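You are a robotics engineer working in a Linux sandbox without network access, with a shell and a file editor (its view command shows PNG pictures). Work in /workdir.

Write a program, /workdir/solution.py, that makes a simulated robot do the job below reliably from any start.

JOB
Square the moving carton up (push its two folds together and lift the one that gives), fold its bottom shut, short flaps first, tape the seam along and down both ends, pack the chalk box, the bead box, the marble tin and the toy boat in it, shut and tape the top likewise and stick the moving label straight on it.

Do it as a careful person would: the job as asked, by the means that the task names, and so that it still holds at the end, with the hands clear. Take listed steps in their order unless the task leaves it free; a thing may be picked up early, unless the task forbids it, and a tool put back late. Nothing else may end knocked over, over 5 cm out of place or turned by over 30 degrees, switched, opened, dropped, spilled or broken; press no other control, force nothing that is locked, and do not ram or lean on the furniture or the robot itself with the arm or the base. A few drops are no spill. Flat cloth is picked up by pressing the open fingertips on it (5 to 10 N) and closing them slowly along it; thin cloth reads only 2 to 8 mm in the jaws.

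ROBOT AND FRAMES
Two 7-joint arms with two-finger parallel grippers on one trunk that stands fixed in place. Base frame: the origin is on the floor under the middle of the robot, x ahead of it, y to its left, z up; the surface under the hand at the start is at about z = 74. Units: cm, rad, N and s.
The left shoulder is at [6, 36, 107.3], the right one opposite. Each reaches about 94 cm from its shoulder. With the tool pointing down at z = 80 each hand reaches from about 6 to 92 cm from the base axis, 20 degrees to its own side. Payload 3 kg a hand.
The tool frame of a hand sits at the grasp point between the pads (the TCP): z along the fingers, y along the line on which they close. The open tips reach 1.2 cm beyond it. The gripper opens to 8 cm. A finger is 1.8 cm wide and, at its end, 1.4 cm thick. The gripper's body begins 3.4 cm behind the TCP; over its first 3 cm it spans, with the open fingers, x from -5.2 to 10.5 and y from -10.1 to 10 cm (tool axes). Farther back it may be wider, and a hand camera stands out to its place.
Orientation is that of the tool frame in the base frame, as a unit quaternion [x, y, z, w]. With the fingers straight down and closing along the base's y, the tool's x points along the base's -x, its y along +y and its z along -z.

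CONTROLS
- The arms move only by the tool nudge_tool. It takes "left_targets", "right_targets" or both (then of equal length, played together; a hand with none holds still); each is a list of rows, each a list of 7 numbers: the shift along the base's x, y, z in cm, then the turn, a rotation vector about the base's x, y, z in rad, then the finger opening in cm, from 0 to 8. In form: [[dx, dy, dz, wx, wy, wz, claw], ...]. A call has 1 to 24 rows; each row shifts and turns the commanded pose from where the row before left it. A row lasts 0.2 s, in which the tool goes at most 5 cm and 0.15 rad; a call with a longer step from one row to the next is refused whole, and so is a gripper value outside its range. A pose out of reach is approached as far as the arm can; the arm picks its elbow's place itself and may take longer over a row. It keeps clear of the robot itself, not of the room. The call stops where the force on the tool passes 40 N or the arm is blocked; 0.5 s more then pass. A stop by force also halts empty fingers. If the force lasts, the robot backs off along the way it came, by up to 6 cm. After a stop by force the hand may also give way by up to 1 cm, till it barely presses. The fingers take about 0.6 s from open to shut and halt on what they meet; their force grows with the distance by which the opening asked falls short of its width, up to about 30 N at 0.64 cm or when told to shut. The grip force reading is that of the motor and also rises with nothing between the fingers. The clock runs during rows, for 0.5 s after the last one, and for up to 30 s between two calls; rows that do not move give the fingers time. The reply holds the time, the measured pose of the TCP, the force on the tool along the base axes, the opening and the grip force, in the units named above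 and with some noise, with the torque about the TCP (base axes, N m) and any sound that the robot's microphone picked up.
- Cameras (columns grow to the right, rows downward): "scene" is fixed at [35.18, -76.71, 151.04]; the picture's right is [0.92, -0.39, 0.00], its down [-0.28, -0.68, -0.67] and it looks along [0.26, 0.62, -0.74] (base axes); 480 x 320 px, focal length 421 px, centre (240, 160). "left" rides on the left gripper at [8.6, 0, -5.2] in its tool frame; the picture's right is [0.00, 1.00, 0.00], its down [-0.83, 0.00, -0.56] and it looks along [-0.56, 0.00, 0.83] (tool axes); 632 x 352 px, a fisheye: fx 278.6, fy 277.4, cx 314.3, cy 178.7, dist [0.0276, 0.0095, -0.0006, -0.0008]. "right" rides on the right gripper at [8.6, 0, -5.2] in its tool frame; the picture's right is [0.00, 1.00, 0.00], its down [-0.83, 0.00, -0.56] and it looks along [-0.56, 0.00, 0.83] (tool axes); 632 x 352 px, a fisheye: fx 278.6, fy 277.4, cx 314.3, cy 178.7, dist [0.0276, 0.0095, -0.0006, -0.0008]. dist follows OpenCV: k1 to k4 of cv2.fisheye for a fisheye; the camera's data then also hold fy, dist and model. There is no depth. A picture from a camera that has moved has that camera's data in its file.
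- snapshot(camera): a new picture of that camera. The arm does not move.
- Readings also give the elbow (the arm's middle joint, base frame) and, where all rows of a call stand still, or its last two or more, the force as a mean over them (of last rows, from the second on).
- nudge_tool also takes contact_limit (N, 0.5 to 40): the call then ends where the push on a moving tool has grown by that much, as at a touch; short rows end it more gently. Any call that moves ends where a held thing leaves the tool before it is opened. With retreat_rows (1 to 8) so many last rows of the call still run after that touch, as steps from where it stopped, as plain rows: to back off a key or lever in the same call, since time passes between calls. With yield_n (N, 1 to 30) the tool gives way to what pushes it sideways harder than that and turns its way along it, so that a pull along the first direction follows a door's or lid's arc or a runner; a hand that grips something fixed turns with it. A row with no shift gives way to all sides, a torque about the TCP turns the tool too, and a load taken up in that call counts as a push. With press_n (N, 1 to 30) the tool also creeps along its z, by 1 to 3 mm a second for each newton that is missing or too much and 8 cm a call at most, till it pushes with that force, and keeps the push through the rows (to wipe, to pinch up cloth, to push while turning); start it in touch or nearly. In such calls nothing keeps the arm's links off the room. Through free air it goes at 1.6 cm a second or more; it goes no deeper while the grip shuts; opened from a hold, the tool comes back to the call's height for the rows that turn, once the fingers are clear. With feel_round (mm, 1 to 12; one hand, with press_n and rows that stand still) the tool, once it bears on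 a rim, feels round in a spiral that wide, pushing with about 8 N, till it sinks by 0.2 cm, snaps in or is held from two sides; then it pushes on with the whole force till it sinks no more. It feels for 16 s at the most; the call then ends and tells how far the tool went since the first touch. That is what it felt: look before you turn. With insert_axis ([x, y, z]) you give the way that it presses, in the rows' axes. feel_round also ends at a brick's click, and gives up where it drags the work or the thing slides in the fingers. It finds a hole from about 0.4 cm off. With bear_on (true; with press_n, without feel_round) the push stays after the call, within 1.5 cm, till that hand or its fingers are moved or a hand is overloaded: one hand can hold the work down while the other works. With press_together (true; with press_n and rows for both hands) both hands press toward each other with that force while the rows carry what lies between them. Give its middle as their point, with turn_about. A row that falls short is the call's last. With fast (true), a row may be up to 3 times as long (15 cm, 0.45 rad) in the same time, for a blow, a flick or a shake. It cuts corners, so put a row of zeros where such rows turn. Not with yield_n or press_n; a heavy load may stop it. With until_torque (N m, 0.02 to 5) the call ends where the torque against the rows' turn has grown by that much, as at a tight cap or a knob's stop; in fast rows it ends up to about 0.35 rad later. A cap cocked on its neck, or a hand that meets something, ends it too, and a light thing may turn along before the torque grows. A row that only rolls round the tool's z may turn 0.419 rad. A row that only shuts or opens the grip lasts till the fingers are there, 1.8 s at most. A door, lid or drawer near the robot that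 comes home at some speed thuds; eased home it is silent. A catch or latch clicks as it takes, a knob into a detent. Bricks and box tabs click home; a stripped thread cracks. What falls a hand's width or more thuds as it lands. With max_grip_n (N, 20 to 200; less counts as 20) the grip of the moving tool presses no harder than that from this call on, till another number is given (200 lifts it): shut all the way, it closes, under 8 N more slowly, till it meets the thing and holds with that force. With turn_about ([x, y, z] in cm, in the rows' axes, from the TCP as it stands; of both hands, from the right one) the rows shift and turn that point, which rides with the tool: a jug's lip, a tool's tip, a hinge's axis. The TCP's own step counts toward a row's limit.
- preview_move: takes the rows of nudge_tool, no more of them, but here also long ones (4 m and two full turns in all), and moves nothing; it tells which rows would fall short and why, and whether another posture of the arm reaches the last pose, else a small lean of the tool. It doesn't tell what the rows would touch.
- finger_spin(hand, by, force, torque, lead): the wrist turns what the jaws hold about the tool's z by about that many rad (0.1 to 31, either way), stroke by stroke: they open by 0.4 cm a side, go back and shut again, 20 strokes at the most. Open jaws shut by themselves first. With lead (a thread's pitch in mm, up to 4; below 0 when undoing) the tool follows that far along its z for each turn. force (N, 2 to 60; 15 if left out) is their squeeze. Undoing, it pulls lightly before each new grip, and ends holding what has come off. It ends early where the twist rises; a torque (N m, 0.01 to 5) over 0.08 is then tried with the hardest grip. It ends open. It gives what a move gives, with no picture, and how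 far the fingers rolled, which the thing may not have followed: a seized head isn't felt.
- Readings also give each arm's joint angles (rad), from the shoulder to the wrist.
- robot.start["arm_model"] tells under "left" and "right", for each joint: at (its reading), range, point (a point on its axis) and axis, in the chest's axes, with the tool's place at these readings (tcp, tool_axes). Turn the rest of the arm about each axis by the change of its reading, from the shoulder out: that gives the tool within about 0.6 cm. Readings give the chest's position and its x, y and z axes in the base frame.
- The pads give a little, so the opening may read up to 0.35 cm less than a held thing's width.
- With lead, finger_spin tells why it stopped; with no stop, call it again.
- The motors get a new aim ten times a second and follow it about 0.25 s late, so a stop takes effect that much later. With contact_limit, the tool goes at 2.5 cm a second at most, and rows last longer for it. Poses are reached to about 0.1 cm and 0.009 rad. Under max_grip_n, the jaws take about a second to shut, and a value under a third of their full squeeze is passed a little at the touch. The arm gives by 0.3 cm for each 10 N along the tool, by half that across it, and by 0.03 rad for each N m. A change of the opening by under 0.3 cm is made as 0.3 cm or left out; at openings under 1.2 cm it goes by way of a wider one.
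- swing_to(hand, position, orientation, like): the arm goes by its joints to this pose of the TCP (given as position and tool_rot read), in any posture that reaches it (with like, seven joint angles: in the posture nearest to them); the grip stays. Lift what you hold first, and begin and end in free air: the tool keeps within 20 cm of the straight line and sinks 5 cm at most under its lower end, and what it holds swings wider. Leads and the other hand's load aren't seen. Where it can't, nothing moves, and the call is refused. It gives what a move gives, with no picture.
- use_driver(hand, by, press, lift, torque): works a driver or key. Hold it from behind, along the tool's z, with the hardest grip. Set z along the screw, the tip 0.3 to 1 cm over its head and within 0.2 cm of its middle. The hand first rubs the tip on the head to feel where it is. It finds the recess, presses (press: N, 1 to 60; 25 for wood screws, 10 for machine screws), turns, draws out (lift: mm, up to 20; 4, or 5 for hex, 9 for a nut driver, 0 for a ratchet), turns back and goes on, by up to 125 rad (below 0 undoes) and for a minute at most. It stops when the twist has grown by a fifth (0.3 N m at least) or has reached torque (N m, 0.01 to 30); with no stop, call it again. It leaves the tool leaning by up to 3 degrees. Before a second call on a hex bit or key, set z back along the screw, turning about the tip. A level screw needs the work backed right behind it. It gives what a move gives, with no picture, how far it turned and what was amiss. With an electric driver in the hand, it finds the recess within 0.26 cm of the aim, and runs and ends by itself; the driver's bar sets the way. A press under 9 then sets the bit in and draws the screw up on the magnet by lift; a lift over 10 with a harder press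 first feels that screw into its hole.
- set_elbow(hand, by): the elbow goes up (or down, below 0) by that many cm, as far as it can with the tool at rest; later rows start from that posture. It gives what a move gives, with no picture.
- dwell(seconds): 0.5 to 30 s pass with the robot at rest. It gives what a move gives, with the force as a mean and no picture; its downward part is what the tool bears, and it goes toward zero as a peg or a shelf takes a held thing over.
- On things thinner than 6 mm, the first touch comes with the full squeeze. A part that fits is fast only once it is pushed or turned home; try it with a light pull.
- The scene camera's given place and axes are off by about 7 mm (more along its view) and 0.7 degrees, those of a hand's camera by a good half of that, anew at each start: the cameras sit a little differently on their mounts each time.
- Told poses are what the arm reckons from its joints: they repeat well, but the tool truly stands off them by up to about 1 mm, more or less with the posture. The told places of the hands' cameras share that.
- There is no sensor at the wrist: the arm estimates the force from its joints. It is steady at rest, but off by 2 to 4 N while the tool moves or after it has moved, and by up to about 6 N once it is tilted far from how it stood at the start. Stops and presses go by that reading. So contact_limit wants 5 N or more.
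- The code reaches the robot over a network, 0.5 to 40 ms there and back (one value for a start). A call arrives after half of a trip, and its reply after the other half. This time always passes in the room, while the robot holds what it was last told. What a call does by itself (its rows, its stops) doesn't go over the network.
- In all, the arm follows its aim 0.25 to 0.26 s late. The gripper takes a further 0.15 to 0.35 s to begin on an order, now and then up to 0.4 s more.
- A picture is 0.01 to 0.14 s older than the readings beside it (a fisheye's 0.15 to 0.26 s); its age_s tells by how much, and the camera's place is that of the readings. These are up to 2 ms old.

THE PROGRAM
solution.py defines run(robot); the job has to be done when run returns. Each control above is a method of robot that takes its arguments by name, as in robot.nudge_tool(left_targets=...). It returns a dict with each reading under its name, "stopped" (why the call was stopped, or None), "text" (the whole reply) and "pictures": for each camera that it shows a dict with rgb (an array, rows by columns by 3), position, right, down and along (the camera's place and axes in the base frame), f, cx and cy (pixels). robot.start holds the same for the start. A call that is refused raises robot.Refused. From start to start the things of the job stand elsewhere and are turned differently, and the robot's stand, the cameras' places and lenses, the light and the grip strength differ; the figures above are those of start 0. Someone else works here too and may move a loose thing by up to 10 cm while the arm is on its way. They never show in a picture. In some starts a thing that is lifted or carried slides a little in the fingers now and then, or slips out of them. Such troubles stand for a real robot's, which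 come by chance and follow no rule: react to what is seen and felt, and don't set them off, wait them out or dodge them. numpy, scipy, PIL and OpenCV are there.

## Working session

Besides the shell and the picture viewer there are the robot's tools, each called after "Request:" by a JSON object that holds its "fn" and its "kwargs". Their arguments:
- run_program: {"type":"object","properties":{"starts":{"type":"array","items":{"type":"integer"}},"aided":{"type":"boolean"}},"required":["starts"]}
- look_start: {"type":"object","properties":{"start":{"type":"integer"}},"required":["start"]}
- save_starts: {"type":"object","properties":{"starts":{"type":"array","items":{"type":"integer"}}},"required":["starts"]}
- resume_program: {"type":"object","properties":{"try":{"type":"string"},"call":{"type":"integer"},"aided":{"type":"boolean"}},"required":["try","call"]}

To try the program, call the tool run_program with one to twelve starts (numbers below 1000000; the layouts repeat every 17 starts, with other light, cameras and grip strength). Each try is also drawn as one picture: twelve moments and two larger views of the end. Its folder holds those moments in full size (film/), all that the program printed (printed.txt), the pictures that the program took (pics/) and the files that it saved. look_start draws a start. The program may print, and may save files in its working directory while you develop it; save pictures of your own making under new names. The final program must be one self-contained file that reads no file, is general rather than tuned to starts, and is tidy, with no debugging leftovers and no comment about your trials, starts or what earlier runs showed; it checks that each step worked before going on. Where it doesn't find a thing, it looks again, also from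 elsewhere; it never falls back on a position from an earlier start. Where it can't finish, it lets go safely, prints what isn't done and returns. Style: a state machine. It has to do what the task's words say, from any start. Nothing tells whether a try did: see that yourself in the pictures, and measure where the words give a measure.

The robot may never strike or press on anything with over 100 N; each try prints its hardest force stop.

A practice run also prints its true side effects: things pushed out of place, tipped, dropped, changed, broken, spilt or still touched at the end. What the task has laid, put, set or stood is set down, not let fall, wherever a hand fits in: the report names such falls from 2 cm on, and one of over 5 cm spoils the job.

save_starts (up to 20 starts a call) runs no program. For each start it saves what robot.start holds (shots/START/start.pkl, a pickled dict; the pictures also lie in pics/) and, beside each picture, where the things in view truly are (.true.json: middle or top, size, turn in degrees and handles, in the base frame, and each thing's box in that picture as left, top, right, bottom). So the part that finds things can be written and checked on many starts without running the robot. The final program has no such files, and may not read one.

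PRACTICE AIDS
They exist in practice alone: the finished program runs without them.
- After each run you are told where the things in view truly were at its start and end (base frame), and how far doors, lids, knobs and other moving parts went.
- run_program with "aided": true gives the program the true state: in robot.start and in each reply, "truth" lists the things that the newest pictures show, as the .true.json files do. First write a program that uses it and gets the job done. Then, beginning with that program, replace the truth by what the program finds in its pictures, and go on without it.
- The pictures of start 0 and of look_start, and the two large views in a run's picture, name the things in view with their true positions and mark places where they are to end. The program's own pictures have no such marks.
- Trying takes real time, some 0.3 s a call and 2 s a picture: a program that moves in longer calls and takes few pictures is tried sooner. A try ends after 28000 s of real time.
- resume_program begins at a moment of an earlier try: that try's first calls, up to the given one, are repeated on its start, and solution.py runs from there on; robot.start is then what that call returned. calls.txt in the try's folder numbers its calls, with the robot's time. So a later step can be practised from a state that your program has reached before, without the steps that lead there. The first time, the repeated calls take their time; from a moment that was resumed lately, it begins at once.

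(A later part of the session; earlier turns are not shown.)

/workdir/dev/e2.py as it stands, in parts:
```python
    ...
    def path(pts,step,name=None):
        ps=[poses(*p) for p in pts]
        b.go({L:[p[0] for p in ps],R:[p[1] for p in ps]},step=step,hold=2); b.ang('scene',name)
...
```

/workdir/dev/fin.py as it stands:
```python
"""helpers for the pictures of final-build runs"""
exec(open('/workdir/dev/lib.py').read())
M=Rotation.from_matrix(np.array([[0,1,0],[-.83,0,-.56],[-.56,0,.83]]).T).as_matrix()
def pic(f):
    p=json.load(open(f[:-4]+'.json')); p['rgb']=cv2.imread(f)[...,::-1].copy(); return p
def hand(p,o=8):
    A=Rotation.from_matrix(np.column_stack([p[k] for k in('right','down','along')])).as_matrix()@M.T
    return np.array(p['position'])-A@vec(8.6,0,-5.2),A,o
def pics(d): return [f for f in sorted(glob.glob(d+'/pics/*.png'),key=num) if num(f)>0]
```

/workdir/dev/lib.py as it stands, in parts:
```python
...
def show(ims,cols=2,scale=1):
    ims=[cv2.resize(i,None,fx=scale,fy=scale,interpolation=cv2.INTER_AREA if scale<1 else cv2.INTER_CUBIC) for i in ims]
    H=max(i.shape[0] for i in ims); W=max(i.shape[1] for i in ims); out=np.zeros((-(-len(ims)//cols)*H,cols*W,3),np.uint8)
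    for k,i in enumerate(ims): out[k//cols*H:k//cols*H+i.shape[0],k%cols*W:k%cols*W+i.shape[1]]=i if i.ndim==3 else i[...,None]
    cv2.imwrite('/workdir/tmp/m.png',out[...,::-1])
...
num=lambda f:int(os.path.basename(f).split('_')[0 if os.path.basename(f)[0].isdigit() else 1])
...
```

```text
truly, at the start (base frame, cm): moving carton middle [71.0, -7.5, 74.2], turned -90.0 degrees; chalk box middle [83.8, 19.6, 76.4], turned 84.0 degrees; moving carton inside top [66.5, -7.5, 81.8], turned -90.0 degrees; bead box middle [76.2, 41.0, 76.8], turned 84.0 degrees; marble tin middle [76.1, 30.8, 76.8], turned -3.0 degrees; toy boat middle [84.9, 35.1, 77.0], turned 83.0 degrees; moving label middle [79.0, -59.8, 82.6], turned -90.0 degrees; moving carton back bottom flap middle [62.1, -22.5, 75.1], turned to 0.0 degrees (shut 90.0, open 0.0); moving carton back wall middle [71.0, -22.5, 75.1], turned to 178.0 degrees (shut 90.0, open 0.0); moving carton front bottom flap middle [62.1, -7.5, 74.2], turned to 0.0 degrees (shut 90.0, open 0.0); moving carton left bottom flap middle [62.5, -4.0, 74.8], turned to 0.0 degrees (shut 90.0, open 0.0); moving carton left wall middle [71.0, -4.0, 74.8], turned to 2.0 degrees (shut 90.0, open 0.0); moving carton back top flap middle [79.9, -22.5, 75.1], turned to 0.0 degrees (shut 90.0, open 0.0); moving carton front top flap middle [79.9, -7.5, 74.2], turned to 0.0 degrees (shut 90.0, open 0.0); moving carton left top flap middle [79.5, -4.0, 74.8], turned to 0.0 degrees (shut 90.0, open 0.0); red tape gun middle [71.9, -43.5, 78.0], turned 0.0 degrees
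truly, at the end (base frame, cm): moving carton middle [68.2, -4.6, 79.2], turned -62.0 degrees; chalk box middle [62.6, -8.1, 75.6], turned 30.0 degrees; moving carton inside top [61.4, -8.2, 74.8], turned -62.0 degrees; bead box middle [57.6, -2.3, 76.4], turned 32.0 degrees; marble tin middle [64.7, -15.1, 76.5], turned -19.0 degrees; toy boat middle [71.3, 6.0, 75.9], turned -43.0 degrees; moving label middle [79.0, -59.8, 82.6], turned -90.0 degrees; moving carton back top flap middle [51.9, -14.0, 86.0], turned to -64.1 degrees (shut 90.0, open 0.0); moving carton front top flap middle [71.2, -3.0, 86.1], turned to -62.3 degrees (shut 90.0, open 0.0); moving carton left top flap middle [54.5, 4.3, 85.7], turned to -62.5 degrees (shut 90.0, open 0.0); moving carton right top flap middle [68.6, -21.2, 85.8], turned to -61.1 degrees (shut 90.0, open 0.0); moving carton back wall middle [55.0, -12.4, 79.2], turned to 92.5 degrees (shut 90.0, open 0.0); moving carton left wall middle [56.3, 1.3, 79.2], turned to 87.5 degrees (shut 90.0, open 0.0); moving carton right wall middle [66.9, -18.4, 79.2], turned to 87.5 degrees (shut 90.0, open 0.0); red tape gun middle [71.7, -43.3, 78.0], turned 0.0 degrees; moving carton back bottom flap middle [58.3, -10.6, 74.2], turned to 90.0 degrees (shut 90.0, open 0.0)
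truly, parts that move: moving carton back bottom flap turns from 90 (shut) to 0 (open) degrees: 0 at the start, -26.3 to 90.3 on the way, 90 at the end; moving carton back wall turns from 90 (shut) to 0 (open) degrees: 178 at the start, 76.9 to 178 on the way, 92.5 at the end; moving carton front bottom flap turns from 90 (shut) to 0 (open) degrees: 0 at the start, -29 to 90.3 on the way, 90 at the end; moving carton left bottom flap turns from 90 (shut) to 0 (open) degrees: 0 at the start, -0.8 to 96.4 on the way, 89.7 at the end; moving carton left wall turns from 90 (shut) to 0 (open) degrees: 2 at the start, 2 to 103.1 on the way, 87.5 at the end; moving carton back top flap turns from 90 (shut) to 0 (open) degrees: 0 at the start, -126.2 to 3.5 on the way, -64.1 at the end; moving carton front top flap turns from 90 (shut) to 0 (open) degrees: 0 at the start, -123.1 to 3.2 on the way, -62.3 at the end; moving carton left top flap turns from 90 (shut) to 0 (open) degrees: 0 at the start, -122.8 to 0 on the way, -62.5 at the end
In take_toy: what was held has slipped out
In pack_toy: what was held has slipped out
In take_toy: the hand does not fit in where the toy boat lies
In take_toy: the hand does not fit in where the toy boat lies
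In take_toy: the hand does not fit in where the toy boat lies
In take_toy: the hand does not fit in where the toy boat lies
In take_toy: the hand does not fit in where the toy boat lies
Not done: packing the toy boat, shutting and taping the top, sticking the label on

start 1046: the program ran to its end; ended at 498 s after 395 calls; force stops 2, the hardest at 40 N; side effects: none; picture: runs/101_start1046/film.png
truly, at the start (base frame, cm): moving carton middle [51.9, -3.8, 74.2], turned -13.0 degrees; chalk box middle [47.4, 18.8, 76.4], turned -3.0 degrees; moving carton inside top [50.9, -8.1, 81.8], turned -13.0 degrees; bead box middle [68.4, 27.4, 76.8], turned -3.0 degrees; marble tin middle [58.2, 27.0, 76.8], turned -90.0 degrees; toy boat middle [63.0, 18.4, 77.0], turned -4.0 degrees; moving label middle [66.9, -53.0, 82.6], turned -90.0 degrees; moving carton back bottom flap middle [64.5, -15.8, 75.1], turned to 0.0 degrees (shut 90.0, open 0.0); red tape gun middle [59.6, -36.8, 78.0], turned 0.0 degrees; small yellow play board middle [56.9, 28.4, 74.5], turned -90.0 degrees; moving carton back wall middle [66.5, -7.1, 75.1], turned to 178.0 degrees (shut 90.0, open 0.0); moving carton front bottom flap middle [49.9, -12.4, 74.2], turned to 0.0 degrees (shut 90.0, open 0.0); moving carton left bottom flap middle [46.6, -11.2, 74.8], turned to 0.0 degrees (shut 90.0, open 0.0); moving carton left wall middle [48.5, -3.0, 74.8], turned to 2.0 degrees (shut 90.0, open 0.0); moving carton back top flap middle [68.5, 1.5, 75.1], turned to 0.0 degrees (shut 90.0, open 0.0); small brown play board middle [59.9, -45.3, 74.5], turned -90.0 degrees
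truly, at the end (base frame, cm): moving carton middle [64.3, -7.2, 79.2], turned -62.0 degrees; chalk box middle [50.3, 12.3, 76.1], turned -36.0 degrees; moving carton inside top [57.5, -10.9, 74.8], turned -62.0 degrees; bead box middle [68.8, 27.8, 76.8], turned -5.0 degrees; marble tin middle [58.6, 27.8, 76.8], turned -92.0 degrees; toy boat middle [63.1, 19.1, 77.0], turned -6.0 degrees; moving label middle [66.9, -53.0, 82.6], turned -90.0 degrees; moving carton back top flap middle [48.1, -16.7, 86.0], turned to -64.2 degrees (shut 90.0, open 0.0); moving carton front top flap middle [67.3, -5.6, 86.1], turned to -62.2 degrees (shut 90.0, open 0.0); moving carton left top flap middle [50.6, 1.6, 85.7], turned to -62.4 degrees (shut 90.0, open 0.0); moving carton right top flap middle [64.8, -23.9, 85.7], turned to -62.2 degrees (shut 90.0, open 0.0); moving carton back wall middle [51.1, -15.1, 79.3], turned to 92.4 degrees (shut 90.0, open 0.0); moving carton left wall middle [52.3, -1.3, 79.3], turned to 87.6 degrees (shut 90.0, open 0.0); moving carton right wall middle [63.0, -21.0, 79.3], turned to 87.6 degrees (shut 90.0, open 0.0); red tape gun middle [59.5, -36.8, 78.0], turned 0.0 degrees; moving carton back bottom flap middle [54.4, -13.2, 74.2], turned to 89.9 degrees (shut 90.0, open 0.0)
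truly, parts that move: moving carton back bottom flap turns from 90 (shut) to 0 (open) degrees: 0 at the start, -27.3 to 90.1 on the way, 89.9 at the end; moving carton back wall turns from 90 (shut) to 0 (open) degrees: 178 at the start, 85.9 to 178 on the way, 92.4 at the end; moving carton front bottom flap turns from 90 (shut) to 0 (open) degrees: 0 at the start, -28.4 to 90.1 on the way, 89.9 at the end; moving carton left bottom flap turns from 90 (shut) to 0 (open) degrees: 0 at the start, -1.1 to 97.4 on the way, 89.7 at the end; moving carton left wall turns from 90 (shut) to 0 (open) degrees: 2 at the start, 2 to 94.1 on the way, 87.6 at the end; moving carton back top flap turns from 90 (shut) to 0 (open) degrees: 0 at the start, -126.1 to 2.7 on the way, -64.2 at the end; moving carton front top flap turns from 90 (shut) to 0 (open) degrees: 0 at the start, -122.6 to 3.2 on the way, -62.2 at the end; moving carton left top flap turns from 90 (shut) to 0 (open) degrees: 0 at the start, -122.4 to 0.4 on the way, -62.4 at the end
In pack_toy: what was held has slipped out
In take_toy: a move ended early (stopped in row 10 (left hand): the force on the tool passed its limit at 40 N (the readings are from after the stop); the commanded pose is now the measured one)
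In take_toy: a move ended early (stopped in row 11 (left hand): the force on the tool passed its limit at 40 N (the readings are from after the stop); the commanded pose is now the measured one)
In take_toy: a move ended early (stopped in row 11 (left hand): the force on the tool changed by as much as was asked; the commanded pose now lies on the row's line, as far along as the tool got)
In take_toy: a move ended early (stopped in row 10 (left hand): the force on the tool changed by as much as was asked; the commanded pose now lies on the row's line, as far along as the tool got)
In take_toy: a move ended early (stopped in row 11 (left hand): the force on the tool changed by as much as was asked; the commanded pose now lies on the row's line, as far along as the tool got)
Not done: packing the chalk box, packing the bead box, packing the marble tin, packing the toy boat, shutting and taping the top, sticking the label on

start 1047: the program ran to its end; ended at 770 s after 617 calls; force stops 0; side effects: none; picture: runs/101_start1047/film.png
truly, at the start (base frame, cm): moving carton middle [66.1, 11.4, 74.2], turned -84.0 degrees; chalk box middle [54.6, 59.0, 76.4], turned -103.0 degrees; moving carton inside top [61.6, 10.9, 81.8], turned -84.0 degrees; bead box middle [59.3, 36.8, 76.8], turned -103.0 degrees; marble tin middle [60.8, 46.9, 76.8], turned 170.0 degrees; toy boat middle [51.5, 43.7, 77.0], turned -104.0 degrees; moving label middle [72.8, -40.4, 82.6], turned -86.0 degrees; moving carton back bottom flap middle [58.8, -4.5, 75.1], turned to 0.0 degrees (shut 90.0, open 0.0); moving carton front bottom flap middle [57.2, 10.4, 74.2], turned to 0.0 degrees (shut 90.0, open 0.0); moving carton left bottom flap middle [57.3,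 14.0, 74.8], turned to 0.0 degrees (shut 90.0, open 0.0); moving carton back wall middle [67.7, -3.6, 75.1], turned to 178.0 degrees (shut 90.0, open 0.0); moving carton left wall middle [65.7, 14.8, 74.8], turned to 2.0 degrees (shut 90.0, open 0.0); small yellow play board middle [62.4, 47.9, 74.5], turned 170.0 degrees; red tape gun middle [64.5, -24.6, 78.0], turned 4.0 degrees; moving carton back top flap middle [76.5, -2.6, 75.1], turned to 0.0 degrees (shut 90.0, open 0.0); moving carton front top flap middle [74.9, 12.3, 74.2], turned to 0.0 degrees (shut 90.0, open 0.0)
truly, at the end (base frame, cm): moving carton middle [63.6, 4.2, 79.2], turned -52.0 degrees; moving label middle [55.1, -2.9, 84.5], turned 38.0 degrees; moving carton left top flap middle [53.3, 5.1, 83.9], turned to 89.9 degrees (shut 90.0, open 0.0); moving carton right top flap middle [62.2, -6.6, 83.9], turned to 89.9 degrees (shut 90.0, open 0.0); moving carton front top flap middle [60.6, 1.9, 84.3], turned to 90.2 degrees (shut 90.0, open 0.0); moving carton back top flap middle [54.9, -3.4, 84.3], turned to 90.1 degrees (shut 90.0, open 0.0); moving carton left wall middle [50.8, 8.0, 79.2], turned to 87.6 degrees (shut 90.0, open 0.0); moving carton right wall middle [64.6, -9.6, 79.2], turned to 87.6 degrees (shut 90.0, open 0.0); moving carton back wall middle [51.9, -5.7, 79.2], turned to 92.4 degrees (shut 90.0, open 0.0); red tape gun middle [64.1, -24.4, 78.0], turned 4.0 degrees; small brown play board middle [65.3, -33.1, 74.5], turned -86.0 degrees; label feeder middle [75.4, -40.2, 78.8], turned -86.0 degrees
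truly, parts that move: moving carton back bottom flap turns from 90 (shut) to 0 (open) degrees: 0 at the start, -28.4 to 90.3 on the way, 90 at the end; moving carton front bottom flap turns from 90 (shut) to 0 (open) degrees: 0 at the start, -27.7 to 90.3 on the way, 90 at the end; moving carton left bottom flap turns from 90 (shut) to 0 (open) degrees: 0 at the start, -1.4 to 97.3 on the way, 89.7 at the end; moving carton back wall turns from 90 (shut) to 0 (open) degrees: 178 at the start, 84 to 178 on the way, 92.4 at the end; moving carton left wall turns from 90 (shut) to 0 (open) degrees: 2 at the start, 2 to 96 on the way, 87.6 at the end; moving carton back top flap turns from 90 (shut) to 0 (open) degrees: 0 at the start, -125.7 to 90.3 on the way, 90.1 at the end; moving carton front top flap turns from 90 (shut) to 0 (open) degrees: 0 at the start, -125.4 to 90.3 on the way, 90.2 at the end; moving carton left top flap turns from 90 (shut) to 0 (open) degrees: 0 at the start, -121.8 to 91.9 on the way, 89.9 at the end
In take_gun: what was held has slipped out
In take_toy: what was held has slipped out

start 1048: the program ran to its end; ended at 734 s after 574 calls; force stops 0; side effects: none; picture: runs/101_start1048/film.png
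truly, at the start (base frame, cm): moving carton middle [61.1, -1.1, 74.2], turned -90.0 degrees; chalk box middle [52.5, 17.3, 76.4], turned -3.0 degrees; moving carton inside top [56.6, -1.1, 81.8], turned -90.0 degrees; bead box middle [73.5, 26.0, 76.8], turned -3.0 degrees; marble tin middle [63.3, 25.6, 76.8], turned -90.0 degrees; toy boat middle [68.1, 17.0, 77.0], turned -4.0 degrees; moving label middle [68.7, -52.0, 82.6], turned -93.0 degrees; small yellow play board middle [62.0, 27.0, 74.5], turned -90.0 degrees; red tape gun middle [62.3, -35.4, 78.0], turned -3.0 degrees; moving carton back wall middle [61.0, -16.1, 75.1], turned to 178.0 degrees (shut 90.0, open 0.0); moving carton back top flap middle [69.9, -16.2, 75.1], turned to 0.0 degrees (shut 90.0, open 0.0); moving carton back bottom flap middle [52.1, -16.1, 75.1], turned to 0.0 degrees (shut 90.0, open 0.0); moving carton left wall middle [61.1, 2.4, 74.8], turned to 2.0 degrees (shut 90.0, open 0.0); moving carton left bottom flap middle [52.6, 2.4, 74.8], turned to 0.0 degrees (shut 90.0, open 0.0); moving carton left top flap middle [69.6, 2.3, 74.8], turned to 0.0 degrees (shut 90.0, open 0.0); small brown play board middle [62.1, -43.9, 74.5], turned -93.0 degrees
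truly, at the end (base frame, cm): moving carton middle [64.9, -6.4, 79.2], turned -58.0 degrees; moving label middle [55.7, -12.6, 84.5], turned 32.0 degrees; moving carton left top flap middle [54.8, -4.3, 83.9], turned to 89.7 degrees (shut 90.0, open 0.0); moving carton right top flap middle [62.3, -17.0, 83.9], turned to 89.7 degrees (shut 90.0, open 0.0); moving carton back top flap middle [55.4, -12.9, 84.3], turned to 89.9 degrees (shut 90.0, open 0.0); moving carton front top flap middle [61.7, -8.4, 84.3], turned to 89.9 degrees (shut 90.0, open 0.0); moving carton left wall middle [52.7, -1.1, 79.2], turned to 87.6 degrees (shut 90.0, open 0.0); moving carton right wall middle [64.4, -20.2, 79.2], turned to 87.6 degrees (shut 90.0, open 0.0); moving carton back wall middle [52.1, -14.9, 79.2], turned to 92.4 degrees (shut 90.0, open 0.0); red tape gun middle [61.7, -35.0, 78.0], turned -3.0 degrees; small brown play board middle [62.1, -43.9, 74.5], turned -92.0 degrees; label feeder middle [71.4, -52.1, 78.8], turned -93.0 degrees
truly, parts that move: moving carton back wall turns from 90 (shut) to 0 (open) degrees: 178 at the start, 74.9 to 178 on the way, 92.4 at the end; moving carton back top flap turns from 90 (shut) to 0 (open) degrees: 0 at the start, -126.3 to 90.1 on the way, 89.9 at the end; moving carton back bottom flap turns from 90 (shut) to 0 (open) degrees: 0 at the start, -28.1 to 90.3 on the way, 90 at the end; moving carton left wall turns from 90 (shut) to 0 (open) degrees: 2 at the start, 2 to 105.1 on the way, 87.6 at the end; moving carton left bottom flap turns from 90 (shut) to 0 (open) degrees: 0 at the start, -1 to 95.4 on the way, 89.7 at the end; moving carton left top flap turns from 90 (shut) to 0 (open) degrees: 0 at the start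, -123.7 to 98.1 on the way, 89.7 at the end; moving carton front top flap turns from 90 (shut) to 0 (open) degrees: 0 at the start, -121.3 to 90 on the way, 89.9 at the end; moving carton front bottom flap turns from 90 (shut) to 0 (open) degrees: 0 at the start, -26.4 to 90.3 on the way, 90 at the end

start 1049: the program ran to its end; ended at 760 s after 584 calls; force stops 0; side effects: none; picture: runs/101_start1049/film.png
truly, at the start (base frame, cm): moving carton middle [56.5, 1.3, 74.2], turned -95.0 degrees; chalk box middle [52.5, 22.3, 76.4], turned -3.0 degrees; moving carton inside top [52.0, 1.7, 81.8], turned -95.0 degrees; bead box middle [73.5, 31.0, 76.8], turned -3.0 degrees; marble tin middle [63.3, 30.6, 76.8], turned -90.0 degrees; toy boat middle [68.1, 22.0, 77.0], turned -4.0 degrees; moving label middle [70.0, -49.1, 82.6], turned -88.0 degrees; small yellow play board middle [62.0, 32.0, 74.5], turned -90.0 degrees; red tape gun middle [62.3, -32.9, 78.0], turned 2.0 degrees; moving carton back top flap middle [64.0, -14.5, 75.1], turned to 0.0 degrees (shut 90.0, open 0.0); moving carton back wall middle [55.1, -13.7, 75.1], turned to 178.0 degrees (shut 90.0, open 0.0); moving carton right wall middle [54.8, -17.2, 74.4], turned to 2.0 degrees (shut 90.0, open 0.0); moving carton back bottom flap middle [46.3, -12.9, 75.1], turned to 0.0 degrees (shut 90.0, open 0.0); small brown play board middle [62.7, -41.5, 74.5], turned -88.0 degrees; moving carton left wall middle [56.8, 4.8, 74.8], turned to 2.0 degrees (shut 90.0, open 0.0); moving carton left bottom flap middle [48.3, 5.5, 74.8], turned to 0.0 degrees (shut 90.0, open 0.0)
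truly, at the end (base frame, cm): moving carton middle [64.3, -3.9, 79.2], turned -58.0 degrees; moving label middle [55.2, -10.2, 84.5], turned 33.0 degrees; moving carton left top flap middle [54.2, -1.9, 83.9], turned to 89.7 degrees (shut 90.0, open 0.0); moving carton right top flap middle [61.8, -14.5, 83.9], turned to 89.7 degrees (shut 90.0, open 0.0); moving carton front top flap middle [61.1, -5.9, 84.3], turned to 90.0 degrees (shut 90.0, open 0.0); moving carton back top flap middle [54.9, -10.5, 84.3], turned to 89.9 degrees (shut 90.0, open 0.0); moving carton left wall middle [52.0, 1.2, 79.2], turned to 87.5 degrees (shut 90.0, open 0.0); moving carton right wall middle [63.9, -17.7, 79.2], turned to 87.5 degrees (shut 90.0, open 0.0); moving carton back wall middle [51.6, -12.6, 79.2], turned to 92.5 degrees (shut 90.0, open 0.0); red tape gun middle [62.1, -32.7, 78.0], turned 3.0 degrees; small brown play board middle [62.7, -41.5, 74.5], turned -88.0 degrees; moving carton leaflet middle [93.3, 0.6, 87.3], turned -94.0 degrees; label feeder middle [72.6, -49.0, 78.8], turned -88.0 degrees
truly, parts that move: moving carton back top flap turns from 90 (shut) to 0 (open) degrees: 0 at the start, -124.9 to 90.1 on the way, 89.9 at the end; moving carton back wall turns from 90 (shut) to 0 (open) degrees: 178 at the start, 81.9 to 178 on the way, 92.5 at the end; moving carton right wall turns from 90 (shut) to 0 (open) degrees: 2 at the start, 2 to 98.1 on the way, 87.5 at the end; moving carton back bottom flap turns from 90 (shut) to 0 (open) degrees: 0 at the start, -29.3 to 90.3 on the way, 90 at the end; moving carton left wall turns from 90 (shut) to 0 (open) degrees: 2 at the start, 2 to 98.1 on the way, 87.5 at the end; moving carton left bottom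 flap turns from 90 (shut) to 0 (open) degrees: 0 at the start, 0 to 97.8 on the way, 89.7 at the end; moving carton front top flap turns from 90 (shut) to 0 (open) degrees: 0 at the start, -123.8 to 90.1 on the way, 90 at the end; moving carton left top flap turns from 90 (shut) to 0 (open) degrees: 0 at the start, -122.5 to 99.9 on the way, 89.7 at the end
In take_toy: the chalk box is no longer where it was
In take_gun: a move ended early (stopped in row 10 (right hand): the force on the tool changed by as much as was asked; the commanded pose now lies on the row's line, as far along as the tool got)

start 1050: the program ran to its end; ended at 778 s after 584 calls; force stops 0; side effects: none; picture: runs/101_start1050/film.png
truly, at the start (base frame, cm): moving carton middle [62.3, 4.7, 74.2], turned -114.0 degrees; chalk box middle [50.0, 27.3, 76.4], turned -3.0 degrees; moving carton inside top [58.3, 6.6, 81.8], turned -114.0 degrees; bead box middle [71.0, 35.9, 76.8], turned -3.0 degrees; marble tin middle [60.8, 35.6, 76.8], turned -90.0 degrees; toy boat middle [65.6, 26.9, 77.0], turned -4.0 degrees; moving label middle [72.4, -49.0, 82.6], turned -82.0 degrees; moving carton back bottom flap middle [48.1, -5.3, 75.1], turned to 0.0 degrees (shut 90.0, open 0.0); moving carton back wall middle [56.2, -9.0, 75.1], turned to 178.0 degrees (shut 90.0, open 0.0); small yellow play board middle [59.5, 37.0, 74.5], turned -90.0 degrees; moving carton back top flap middle [64.3, -12.6, 75.1], turned to 0.0 degrees (shut 90.0, open 0.0); moving carton front bottom flap middle [54.2, 8.4, 74.2], turned to 0.0 degrees (shut 90.0, open 0.0); moving carton left bottom flap middle [56.0, 11.4, 74.8], turned to 0.0 degrees (shut 90.0, open 0.0); moving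 carton left wall middle [63.8, 7.9, 74.8], turned to 2.0 degrees (shut 90.0, open 0.0); moving carton front top flap middle [70.4, 1.1, 74.2], turned to 0.0 degrees (shut 90.0, open 0.0); moving carton left top flap middle [71.5, 4.5, 74.8], turned to 0.0 degrees (shut 90.0, open 0.0)
truly, at the end (base frame, cm): moving carton middle [64.5, 0.7, 79.2], turned -54.0 degrees; moving label middle [55.6, -6.3, 84.5], turned 35.0 degrees; moving carton right top flap middle [62.6, -10.1, 83.9], turned to 89.7 degrees (shut 90.0, open 0.0); moving carton left top flap middle [54.3, 2.0, 83.9], turned to 89.7 degrees (shut 90.0, open 0.0); moving carton back top flap middle [55.5, -6.6, 84.3], turned to 90.0 degrees (shut 90.0, open 0.0); moving carton front top flap middle [61.4, -1.5, 84.3], turned to 90.0 degrees (shut 90.0, open 0.0); moving carton right wall middle [65.0, -13.1, 79.2], turned to 87.5 degrees (shut 90.0, open 0.0); moving carton left wall middle [51.9, 5.0, 79.2], turned to 87.5 degrees (shut 90.0, open 0.0); moving carton back wall middle [52.4, -8.8, 79.2], turned to 92.5 degrees (shut 90.0, open 0.0); red tape gun middle [62.8, -33.3, 78.0], turned 8.0 degrees; small brown play board middle [64.4, -42.2, 74.5], turned -82.0 degrees
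truly, parts that move: moving carton back bottom flap turns from 90 (shut) to 0 (open) degrees: 0 at the start, -29.4 to 90 on the way, 90 at the end; moving carton back wall turns from 90 (shut) to 0 (open) degrees: 178 at the start, 79.9 to 178 on the way, 92.5 at the end; moving carton back top flap turns from 90 (shut) to 0 (open) degrees: 0 at the start, -126.9 to 90.2 on the way, 90 at the end; moving carton front bottom flap turns from 90 (shut) to 0 (open) degrees: 0 at the start, -26.3 to 90 on the way, 90 at the end; moving carton left bottom flap turns from 90 (shut) to 0 (open) degrees: 0 at the start, -0.8 to 94.7 on the way, 89.7 at the end; moving carton left wall turns from 90 (shut) to 0 (open) degrees: 2 at the start, 2 to 100.1 on the way, 87.5 at the end; moving carton front top flap turns from 90 (shut) to 0 (open) degrees: 0 at the start, -124.1 to 90.2 on the way, 90 at the end; moving carton left top flap turns from 90 (shut) to 0 (open) degrees: 0 at the start, -123 to 93 on the way, 89.7 at the end
In take_toy: the toy boat is no longer where it was
```

```bash
cd /workdir; ls runs/101_start1046/pics | tail -30; ls runs/101_start1079/pics | tail -30; cat tmp/v.py; cat dev/mkck.py; grep -n "" runs/101_start1046/calls.txt | sed -n 318,400p | cut -c1-220
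```

```text
386_left.json
386_left.png
387_right.json
387_right.png
388_left.json
388_left.png
391_left.json
391_left.png
400_left.json
400_left.png
404_left.json
404_left.png
405_right.json
405_right.png
406_left.json
406_left.png
411_left.json
411_left.png
419_left.json
419_left.png
424_left.json
424_left.png
425_right.json
425_right.png
426_left.json
426_left.png
429_left.json
429_left.png
437_left.json
437_left.png
453_right.json
453_right.png
454_left.json
454_left.png
458_left.json
458_left.png
462_left.json
462_left.png
463_right.json
463_right.png
464_left.json
464_left.png
468_left.json
468_left.png
472_left.json
472_left.png
473_right.json
473_right.png
474_left.json
474_left.png
479_left.json
479_left.png
483_left.json
483_left.png
484_right.json
484_right.png
485_left.json
485_left.png
489_left.json
489_left.png
exec(open('/workdir/dev/lib.py').read())
d=glob.glob('runs/%s*'%sys.argv[1])[0]
fs=sorted([f for f in glob.glob(d+'/[0-9]*_l.png') if int(sys.argv[2])<=num(f)<=int(sys.argv[3])],key=num)
ims=[]
for f in fs[:20]:
    im=cv2.imread(f)[...,::-1].copy(); cv2.putText(im,os.path.basename(f),(2,20),0,.8,(255,0,0),2); ims.append(im)
show(ims,4,.5)
"""mkck.py RUN CALL STATE NTOYS : a checkpoint for a final-build run while packing, from its pictures"""
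exec(open('/workdir/dev/fin.py').read())
d=glob.glob('runs/%s*'%sys.argv[1])[0]; n=int(sys.argv[2]); fs=pics(d)
calls=[l.split() for l in open(d+'/calls.txt')]; snaps=[int(c[0]) for c in calls if c[-1]=='snapshot']
e=Eyes(None)
def pair(i):
    l,r=pic(fs[i]),pic(fs[i+1]); return [View(e.cameras[LEFT],l,hand(l),hand(r)),View(e.cameras[RIGHT],r,hand(r),hand(l))]
e.first=pair(0); e.look=lambda *a:pair(2); e.calibrate()
ps=[i for i in range(len(fs)-1) if snaps[i+1]<n and 'left' in fs[i] and num(fs[i+1])==num(fs[i])+1]
i=[i for i in ps if hand(pic(fs[i]))[0][2]>107][-1]; l,r=hand(pic(fs[i]))[0],hand(pic(fs[i+1]))[0]
f=Eyes.locate('carton',partial(standing_carton,False),'card',pair(i),[(*((l+r)/2)[:2],bearing(l-r),92,-63,-63,-63,-63)],(3,3,10,10,15,15,15,15)); print(f.values,f.agreement)
e.boards['yellow']=Eyes.locate('b',board,'yellow',pair(i),[e.boards['yellow'].values],(3,3,5),0.2).place; print(e.boards['yellow'].values)
pk=lambda p:('Place',*p.values); toys=TOYS[4-int(sys.argv[4]):]
ck=dict(toys=[t.name for t in toys],state=sys.argv[3],n=n,truth={},cams={h:c.__dict__ for h,c in e.cameras.items()},eyes=dict(boards={k:pk(v) for k,v in e.boards.items()}),aim=None,claw=None,load=(None,'here'),
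  job=dict(visits={'take_toy':1},bottom_up=False,box=pk(f.place),work=pk(f.place),shear=f.values[3],flaps=f.values[4:],todo=[PACKING+t.name for t in toys]+[TOP,LABELLING]))
pickle.dump(ck,open(d+'/ck_%03d_%s.pkl'%(n,sys.argv[3]),'wb'))
318:318 411.2 s nudge_tool
319:319 412.3 s nudge_tool
320:320 414.8 s nudge_tool
321:321 418.3 s nudge_tool
322:322 418.4 s preview_move
323:323 421.7 s nudge_tool
324:324 421.7 s snapshot
325:325 421.8 s preview_move
326:326 421.8 s preview_move
327:327 424.4 s nudge_tool
328:328 424.4 s snapshot
329:329 424.5 s snapshot
330:330 424.7 s snapshot
331:331 425.5 s preview_move
332:332 427.5 s nudge_tool
333:333 427.5 s snapshot
334:334 428.4 s preview_move
335:335 429.1 s nudge_tool
336:336 430.2 s nudge_tool
337:337 432.8 s nudge_tool
338:338 436.3 s nudge_tool
339:339 436.3 s preview_move
340:340 439.9 s nudge_tool
341:341 439.9 s snapshot
342:342 440.0 s preview_move
343:343 440.0 s preview_move
344:344 442.3 s nudge_tool
345:345 442.3 s snapshot
346:346 442.4 s snapshot
347:347 442.6 s snapshot
348:348 443.5 s preview_move
349:349 445.6 s nudge_tool
350:350 445.6 s snapshot
351:351 446.4 s preview_move
352:352 447.2 s nudge_tool
353:353 448.3 s nudge_tool
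354:354 450.9 s nudge_tool
355:355 454.4 s nudge_tool
356:356 454.5 s preview_move
357:357 457.8 s nudge_tool
358:358 457.8 s snapshot
359:359 457.9 s preview_move
360:360 457.9 s preview_move
361:361 460.3 s nudge_tool
362:362 460.3 s snapshot
363:363 460.3 s snapshot
364:364 460.6 s snapshot
365:365 464.1 s swing_to
366:366 465.3 s nudge_tool
367:367 465.4 s preview_move
368:368 466.1 s nudge_tool
369:369 466.1 s snapshot
370:370 466.9 s preview_move
371:371 467.6 s nudge_tool
372:372 468.7 s nudge_tool
373:373 471.3 s nudge_tool
374:374 474.8 s nudge_tool
375:375 474.9 s preview_move
376:376 478.2 s nudge_tool
377:377 478.2 s snapshot
378:378 478.3 s preview_move
379:379 478.4 s preview_move
380:380 480.7 s nudge_tool
381:381 480.7 s snapshot
382:382 480.8 s snapshot
383:383 481.0 s snapshot
384:384 482.0 s preview_move
385:385 483.9 s nudge_tool
386:386 483.9 s snapshot
387:387 484.9 s preview_move
388:388 485.6 s nudge_tool
389:389 486.7 s nudge_tool
390:390 489.5 s nudge_tool
391:391 493.0 s nudge_tool
392:392 493.0 s preview_move
393:393 496.4 s nudge_tool
394:394 496.4 s snapshot
395:395 498.2 s nudge_tool
```

```bash
cd /workdir && cat dev/fin.py; cat dev/lib.py; cat > tmp/w.py <<'EOF'
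exec(open('/workdir/dev/fin.py').read())
d=glob.glob('runs/%s*'%sys.argv[1])[0]
fs=[f for f in pics(d) if 'left' in f and int(sys.argv[2])<=num(f)<=int(sys.argv[3])]
ims=[]
for f in fs[:12]:
    im=cv2.imread(f.replace('.json','.png'))[...,::-1].copy(); cv2.putText(im,os.path.basename(f),(2,20),0,.8,(255,0,0),2); ims.append(im)
show(ims,3,.8)
EOF
sed -n 280,318p runs/101_start1046/calls.txt | tr '\n' ';'; ls runs/101_start1046/pics/*.png | xargs -n1 basename | tail -36 | tr '\n' ' '
```

```text
"""helpers for the pictures of final-build runs"""
exec(open('/workdir/dev/lib.py').read())
M=Rotation.from_matrix(np.array([[0,1,0],[-.83,0,-.56],[-.56,0,.83]]).T).as_matrix()
def pic(f):
    p=json.load(open(f[:-4]+'.json')); p['rgb']=cv2.imread(f)[...,::-1].copy(); return p
def hand(p,o=8):
    A=Rotation.from_matrix(np.column_stack([p[k] for k in('right','down','along')])).as_matrix()@M.T
    return np.array(p['position'])-A@vec(8.6,0,-5.2),A,o
def pics(d): return [f for f in sorted(glob.glob(d+'/pics/*.png'),key=num) if num(f)>0]
import glob,sys,os,pickle,json
exec(''.join(open(f).read() for f in sorted(glob.glob('/workdir/src/[a-y]_*.py'))))
np.set_printoptions(precision=1, suppress=True, linewidth=220)
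def best(hand,poses):
    q=postures(hand,poses[0])
    if not len(q): return -9,None,None
    r,e=follow(hand,q,poses); i=np.argmax(r); return r[i],q[i],e[i]
def rd(f): return pickle.load(open(f,'rb'))
def cams(): return {h:Camera() for h in HANDS}
def view(f,C):
    d=rd(f); n=os.path.basename(f)[:-4]; h=LEFT if (n[-1]=='l' or n[0]=='l') else RIGHT; st=d['state']
    at=lambda h:(np.array(st[h+'_position']),Rotation.from_quat(st[h+'_tool_rot']).as_matrix(),st[h+'_opening']); v=View(C[h],d['pic'],at(h),at(OTHER[h])); v.truth={t['name']:t for t in d['truth'] or []}; v.state=st; v.file=f; v.hand=h; v.raw=d['pic']['rgb']
    return v
def draw(v,fits,k=1):
    im=(v.raw*(.55+.45*v.free[...,None])).astype(np.uint8); im=cv2.resize(im,None,fx=k,fy=k,interpolation=cv2.INTER_CUBIC)
    for f in fits:
        for vv,index,shares,pix,nor,w in f.pairs:
            if vv is v:
                m=v.project(on_slabs(f.shape(*f.values),index,shares)); ok=(np.linalg.norm(m-pix,axis=1)<2.1)&(w>.25)
                for p,o in zip(m,ok): cv2.circle(im,tuple(int((x+.5)*k*16-8) for x in p),12,(0,255,0) if o else (255,0,0),-1,cv2.LINE_AA,4)
    return im
def layout(s):
    """all that is known of a layout at its start"""
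    T={}
    fs=[f for k in range(s%17,400,17) for f in glob.glob('/workdir/shots/%d/pics/*.true.json'%k)]
    for f in fs:
        for t in json.load(open(f))['things']: T[t['name']]=t
    for k in range(s%17,400,17):
        for f in glob.glob('/workdir/runs/*_start%d/[lr][12].pkl'%k)+glob.glob('/workdir/runs/*_start%d/00?_survey*.pkl'%k):
            try:
                for t in rd(f)['truth'] or []: T.setdefault(t['name'],t)
            except Exception: pass
    return T
def show(ims,cols=2,scale=1):
    ims=[cv2.resize(i,None,fx=scale,fy=scale,interpolation=cv2.INTER_AREA if scale<1 else cv2.INTER_CUBIC) for i in ims]
    H=max(i.shape[0] for i in ims); W=max(i.shape[1] for i in ims); out=np.zeros((-(-len(ims)//cols)*H,cols*W,3),np.uint8)
    for k,i in enumerate(ims): out[k//cols*H:k//cols*H+i.shape[0],k%cols*W:k%cols*W+i.shape[1]]=i if i.ndim==3 else i[...,None]
    cv2.imwrite('/workdir/tmp/m.png',out[...,::-1])
def start_of(f): return int(f.split('_start')[1].split('/')[0])
def runviews(d,pat='*'):
    """views of a run with the cameras as calibrated there"""
    d=glob.glob('/workdir/runs/%s*'%d)[0]; ck=rd(sorted(glob.glob(d+'/ck_*.pkl'))[-1]); C=cams()
    for h in HANDS: C[h].__dict__.update(ck['cams'][h])
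    return [view(f,C) for f in sorted(glob.glob(d+'/[0-9]*_%s.pkl'%pat))]
def ortho(v,P,z,ar,br,res=20):
    A,B=np.meshgrid(np.arange(ar[0],ar[1],1/res),np.arange(br[1],br[0],-1/res))
    im=v.sample(v.raw,v.project(P(0,0,z)+A[...,None]*P.a+B[...,None]*P.b)).copy(); ov=im.copy()
    for a in range(int(np.ceil(ar[0])),int(ar[1])+1):
        x=int((a-ar[0])*res); cv2.line(ov,(x,0),(x,9999),(0,255,255),1)
        if a%2==0: cv2.putText(im,str(a),(x+1,10),0,.35,(0,0,255),1); cv2.putText(ov,str(a),(x+1,10),0,.35,(0,0,255),1)
    for b in range(int(np.ceil(br[0])),int(br[1])+1):
        y=int((br[1]-b)*res); cv2.line(ov,(0,y),(9999,y),(0,255,255),1)
        if b%2==0: cv2.putText(im,str(b),(1,y-1),0,.35,(0,0,255),1); cv2.putText(ov,str(b),(1,y-1),0,.35,(0,0,255),1)
    return cv2.addWeighted(im,.8,ov,.2,0)
def job(run,state,k=0):
    ck=rd(sorted(glob.glob('runs/%s/ck_*_%s.pkl'%(run,state)))[k]); un=lambda v:Place(*v[1:]) if isinstance(v,tuple) and len(v)==4 and isinstance(v[0],str) else {k:un(x) for k,x in v.items()} if isinstance(v,dict) else v
    j=Job.__new__(Job); j.__dict__.update(un(ck['job'])); j.boards=un(ck['eyes'])['boards']; j.ck=ck; return j
num=lambda f:int(os.path.basename(f).split('_')[0 if os.path.basename(f)[0].isdigit() else 1])
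def visits(run,state):
    """(job after the state, views taken in it) for each visit of a state"""
    d='/workdir/runs/'+run; cks=sorted(glob.glob(d+'/ck_*.pkl'),key=lambda f:(num(f),os.path.getmtime(f))); C=cams()
    for h in HANDS: C[h].__dict__.update(rd(cks[-1])['cams'][h])
    un=lambda v:Place(*v[1:]) if isinstance(v,tuple) and len(v)==4 and isinstance(v[0],str) else {k:un(x) for k,x in v.items()} if isinstance(v,dict) else v
    for a,b in zip(cks,cks[1:]+[None]):
        if a.endswith('_%s.pkl'%state):
            ck=rd(b or a); j=Job.__new__(Job); j.__dict__.update(un(ck['job'])); j.boards=un(ck['eyes'])['boards']; j.ck=ck
            j.before=un(rd(a)['job'])
            yield j,[view(f,C) for f in sorted(glob.glob(d+'/[0-9]*_%s_?.pkl'%state),key=num) if num(a)<num(f)<=(num(b) if b else 1e9)]
280 374.2 s snapshot;281 379.6 s nudge_tool;282 381.9 s nudge_tool;283 382.0 s preview_move;284 382.0 s preview_move;285 383.4 s nudge_tool;286 383.5 s snapshot;287 383.5 s snapshot;288 384.0 s preview_move;289 384.0 s preview_move;290 385.9 s nudge_tool;291 385.9 s snapshot;292 386.4 s preview_move;293 389.2 s nudge_tool;294 389.2 s snapshot;295 389.6 s preview_move;296 390.3 s nudge_tool;297 391.5 s nudge_tool;298 393.8 s nudge_tool;299 393.8 s snapshot;300 395.6 s nudge_tool;301 397.5 s nudge_tool;302 397.6 s preview_move;303 399.2 s nudge_tool;304 400.9 s nudge_tool;305 401.0 s preview_move;306 404.1 s nudge_tool;307 404.1 s snapshot;308 404.2 s preview_move;309 404.2 s preview_move;310 406.6 s nudge_tool;311 406.6 s snapshot;312 406.6 s snapshot;313 406.9 s snapshot;314 407.7 s preview_move;315 409.6 s nudge_tool;316 409.6 s snapshot;317 410.4 s preview_move;318 411.2 s nudge_tool;304_right.png 311_left.png 312_right.png 317_left.png 318_right.png 324_left.png 325_right.png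 330_left.png 333_left.png 338_left.png 346_left.png 351_left.png 352_right.png 353_left.png 356_left.png 364_left.png 368_left.png 369_right.png 370_left.png 373_left.png 382_left.png 386_left.png 387_right.png 388_left.png 391_left.png 400_left.png 404_left.png 405_right.png 406_left.png 411_left.png 419_left.png 424_left.png 425_right.png 426_left.png 429_left.png 437_left.png 
```

```bash
cd /workdir && python3 tmp/w.py 101_start1046 330 380; grep snapshot runs/101_start1046/calls.txt | tail -36 | cut -d' ' -f1 | tr '\n' ' '
```

```text
267 273 274 279 280 286 287 291 294 299 307 311 312 313 316 324 328 329 330 333 341 345 346 347 350 358 362 363 364 369 377 381 382 383 386 394 
```

View /workdir/tmp/m.png

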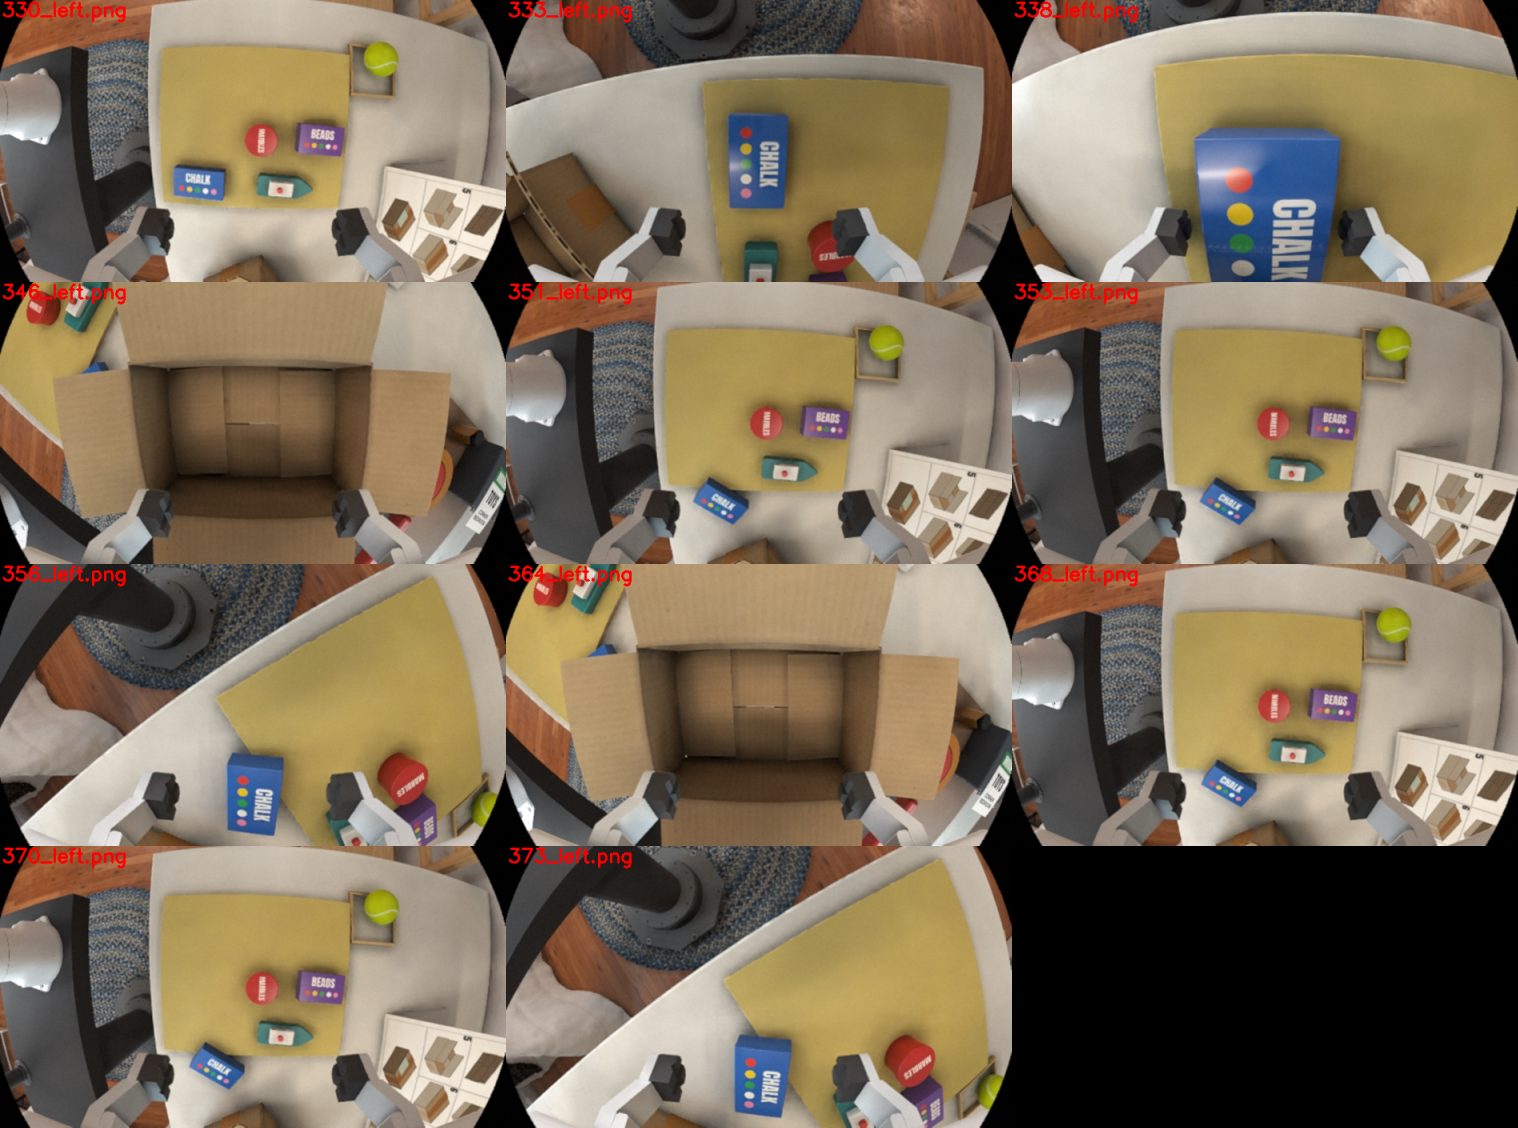

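```bash
cd /workdir && python3 tmp/w.py 101_start1079 392 470; grep snapshot runs/101_start1079/calls.txt | tail -50 | cut -d' ' -f1 | tr '\n' ' '; ls runs/101_start1079/pics/*.png | xargs -n1 basename | tail -50 | tr '\n' ' '
```

```text
279 284 289 290 292 299 303 306 311 318 322 323 324 327 332 337 338 340 347 351 354 359 364 365 367 374 378 381 386 394 398 399 400 404 408 409 410 414 418 419 420 424 428 429 430 434 438 439 440 444 317_left.png 322_left.png 328_left.png 329_right.png 331_right.png 338_left.png 342_left.png 345_left.png 351_left.png 358_left.png 362_left.png 363_right.png 364_left.png 367_left.png 373_left.png 378_left.png 379_right.png 381_right.png 388_left.png 392_left.png 396_left.png 401_left.png 406_left.png 407_right.png 409_right.png 417_left.png 421_left.png 424_left.png 429_left.png 437_left.png 441_left.png 442_right.png 443_left.png 448_left.png 452_left.png 453_right.png 454_left.png 458_left.png 462_left.png 463_right.png 464_left.png 468_left.png 472_left.png 473_right.png 474_left.png 479_left.png 483_left.png 484_right.png 485_left.png 489_left.png 
```

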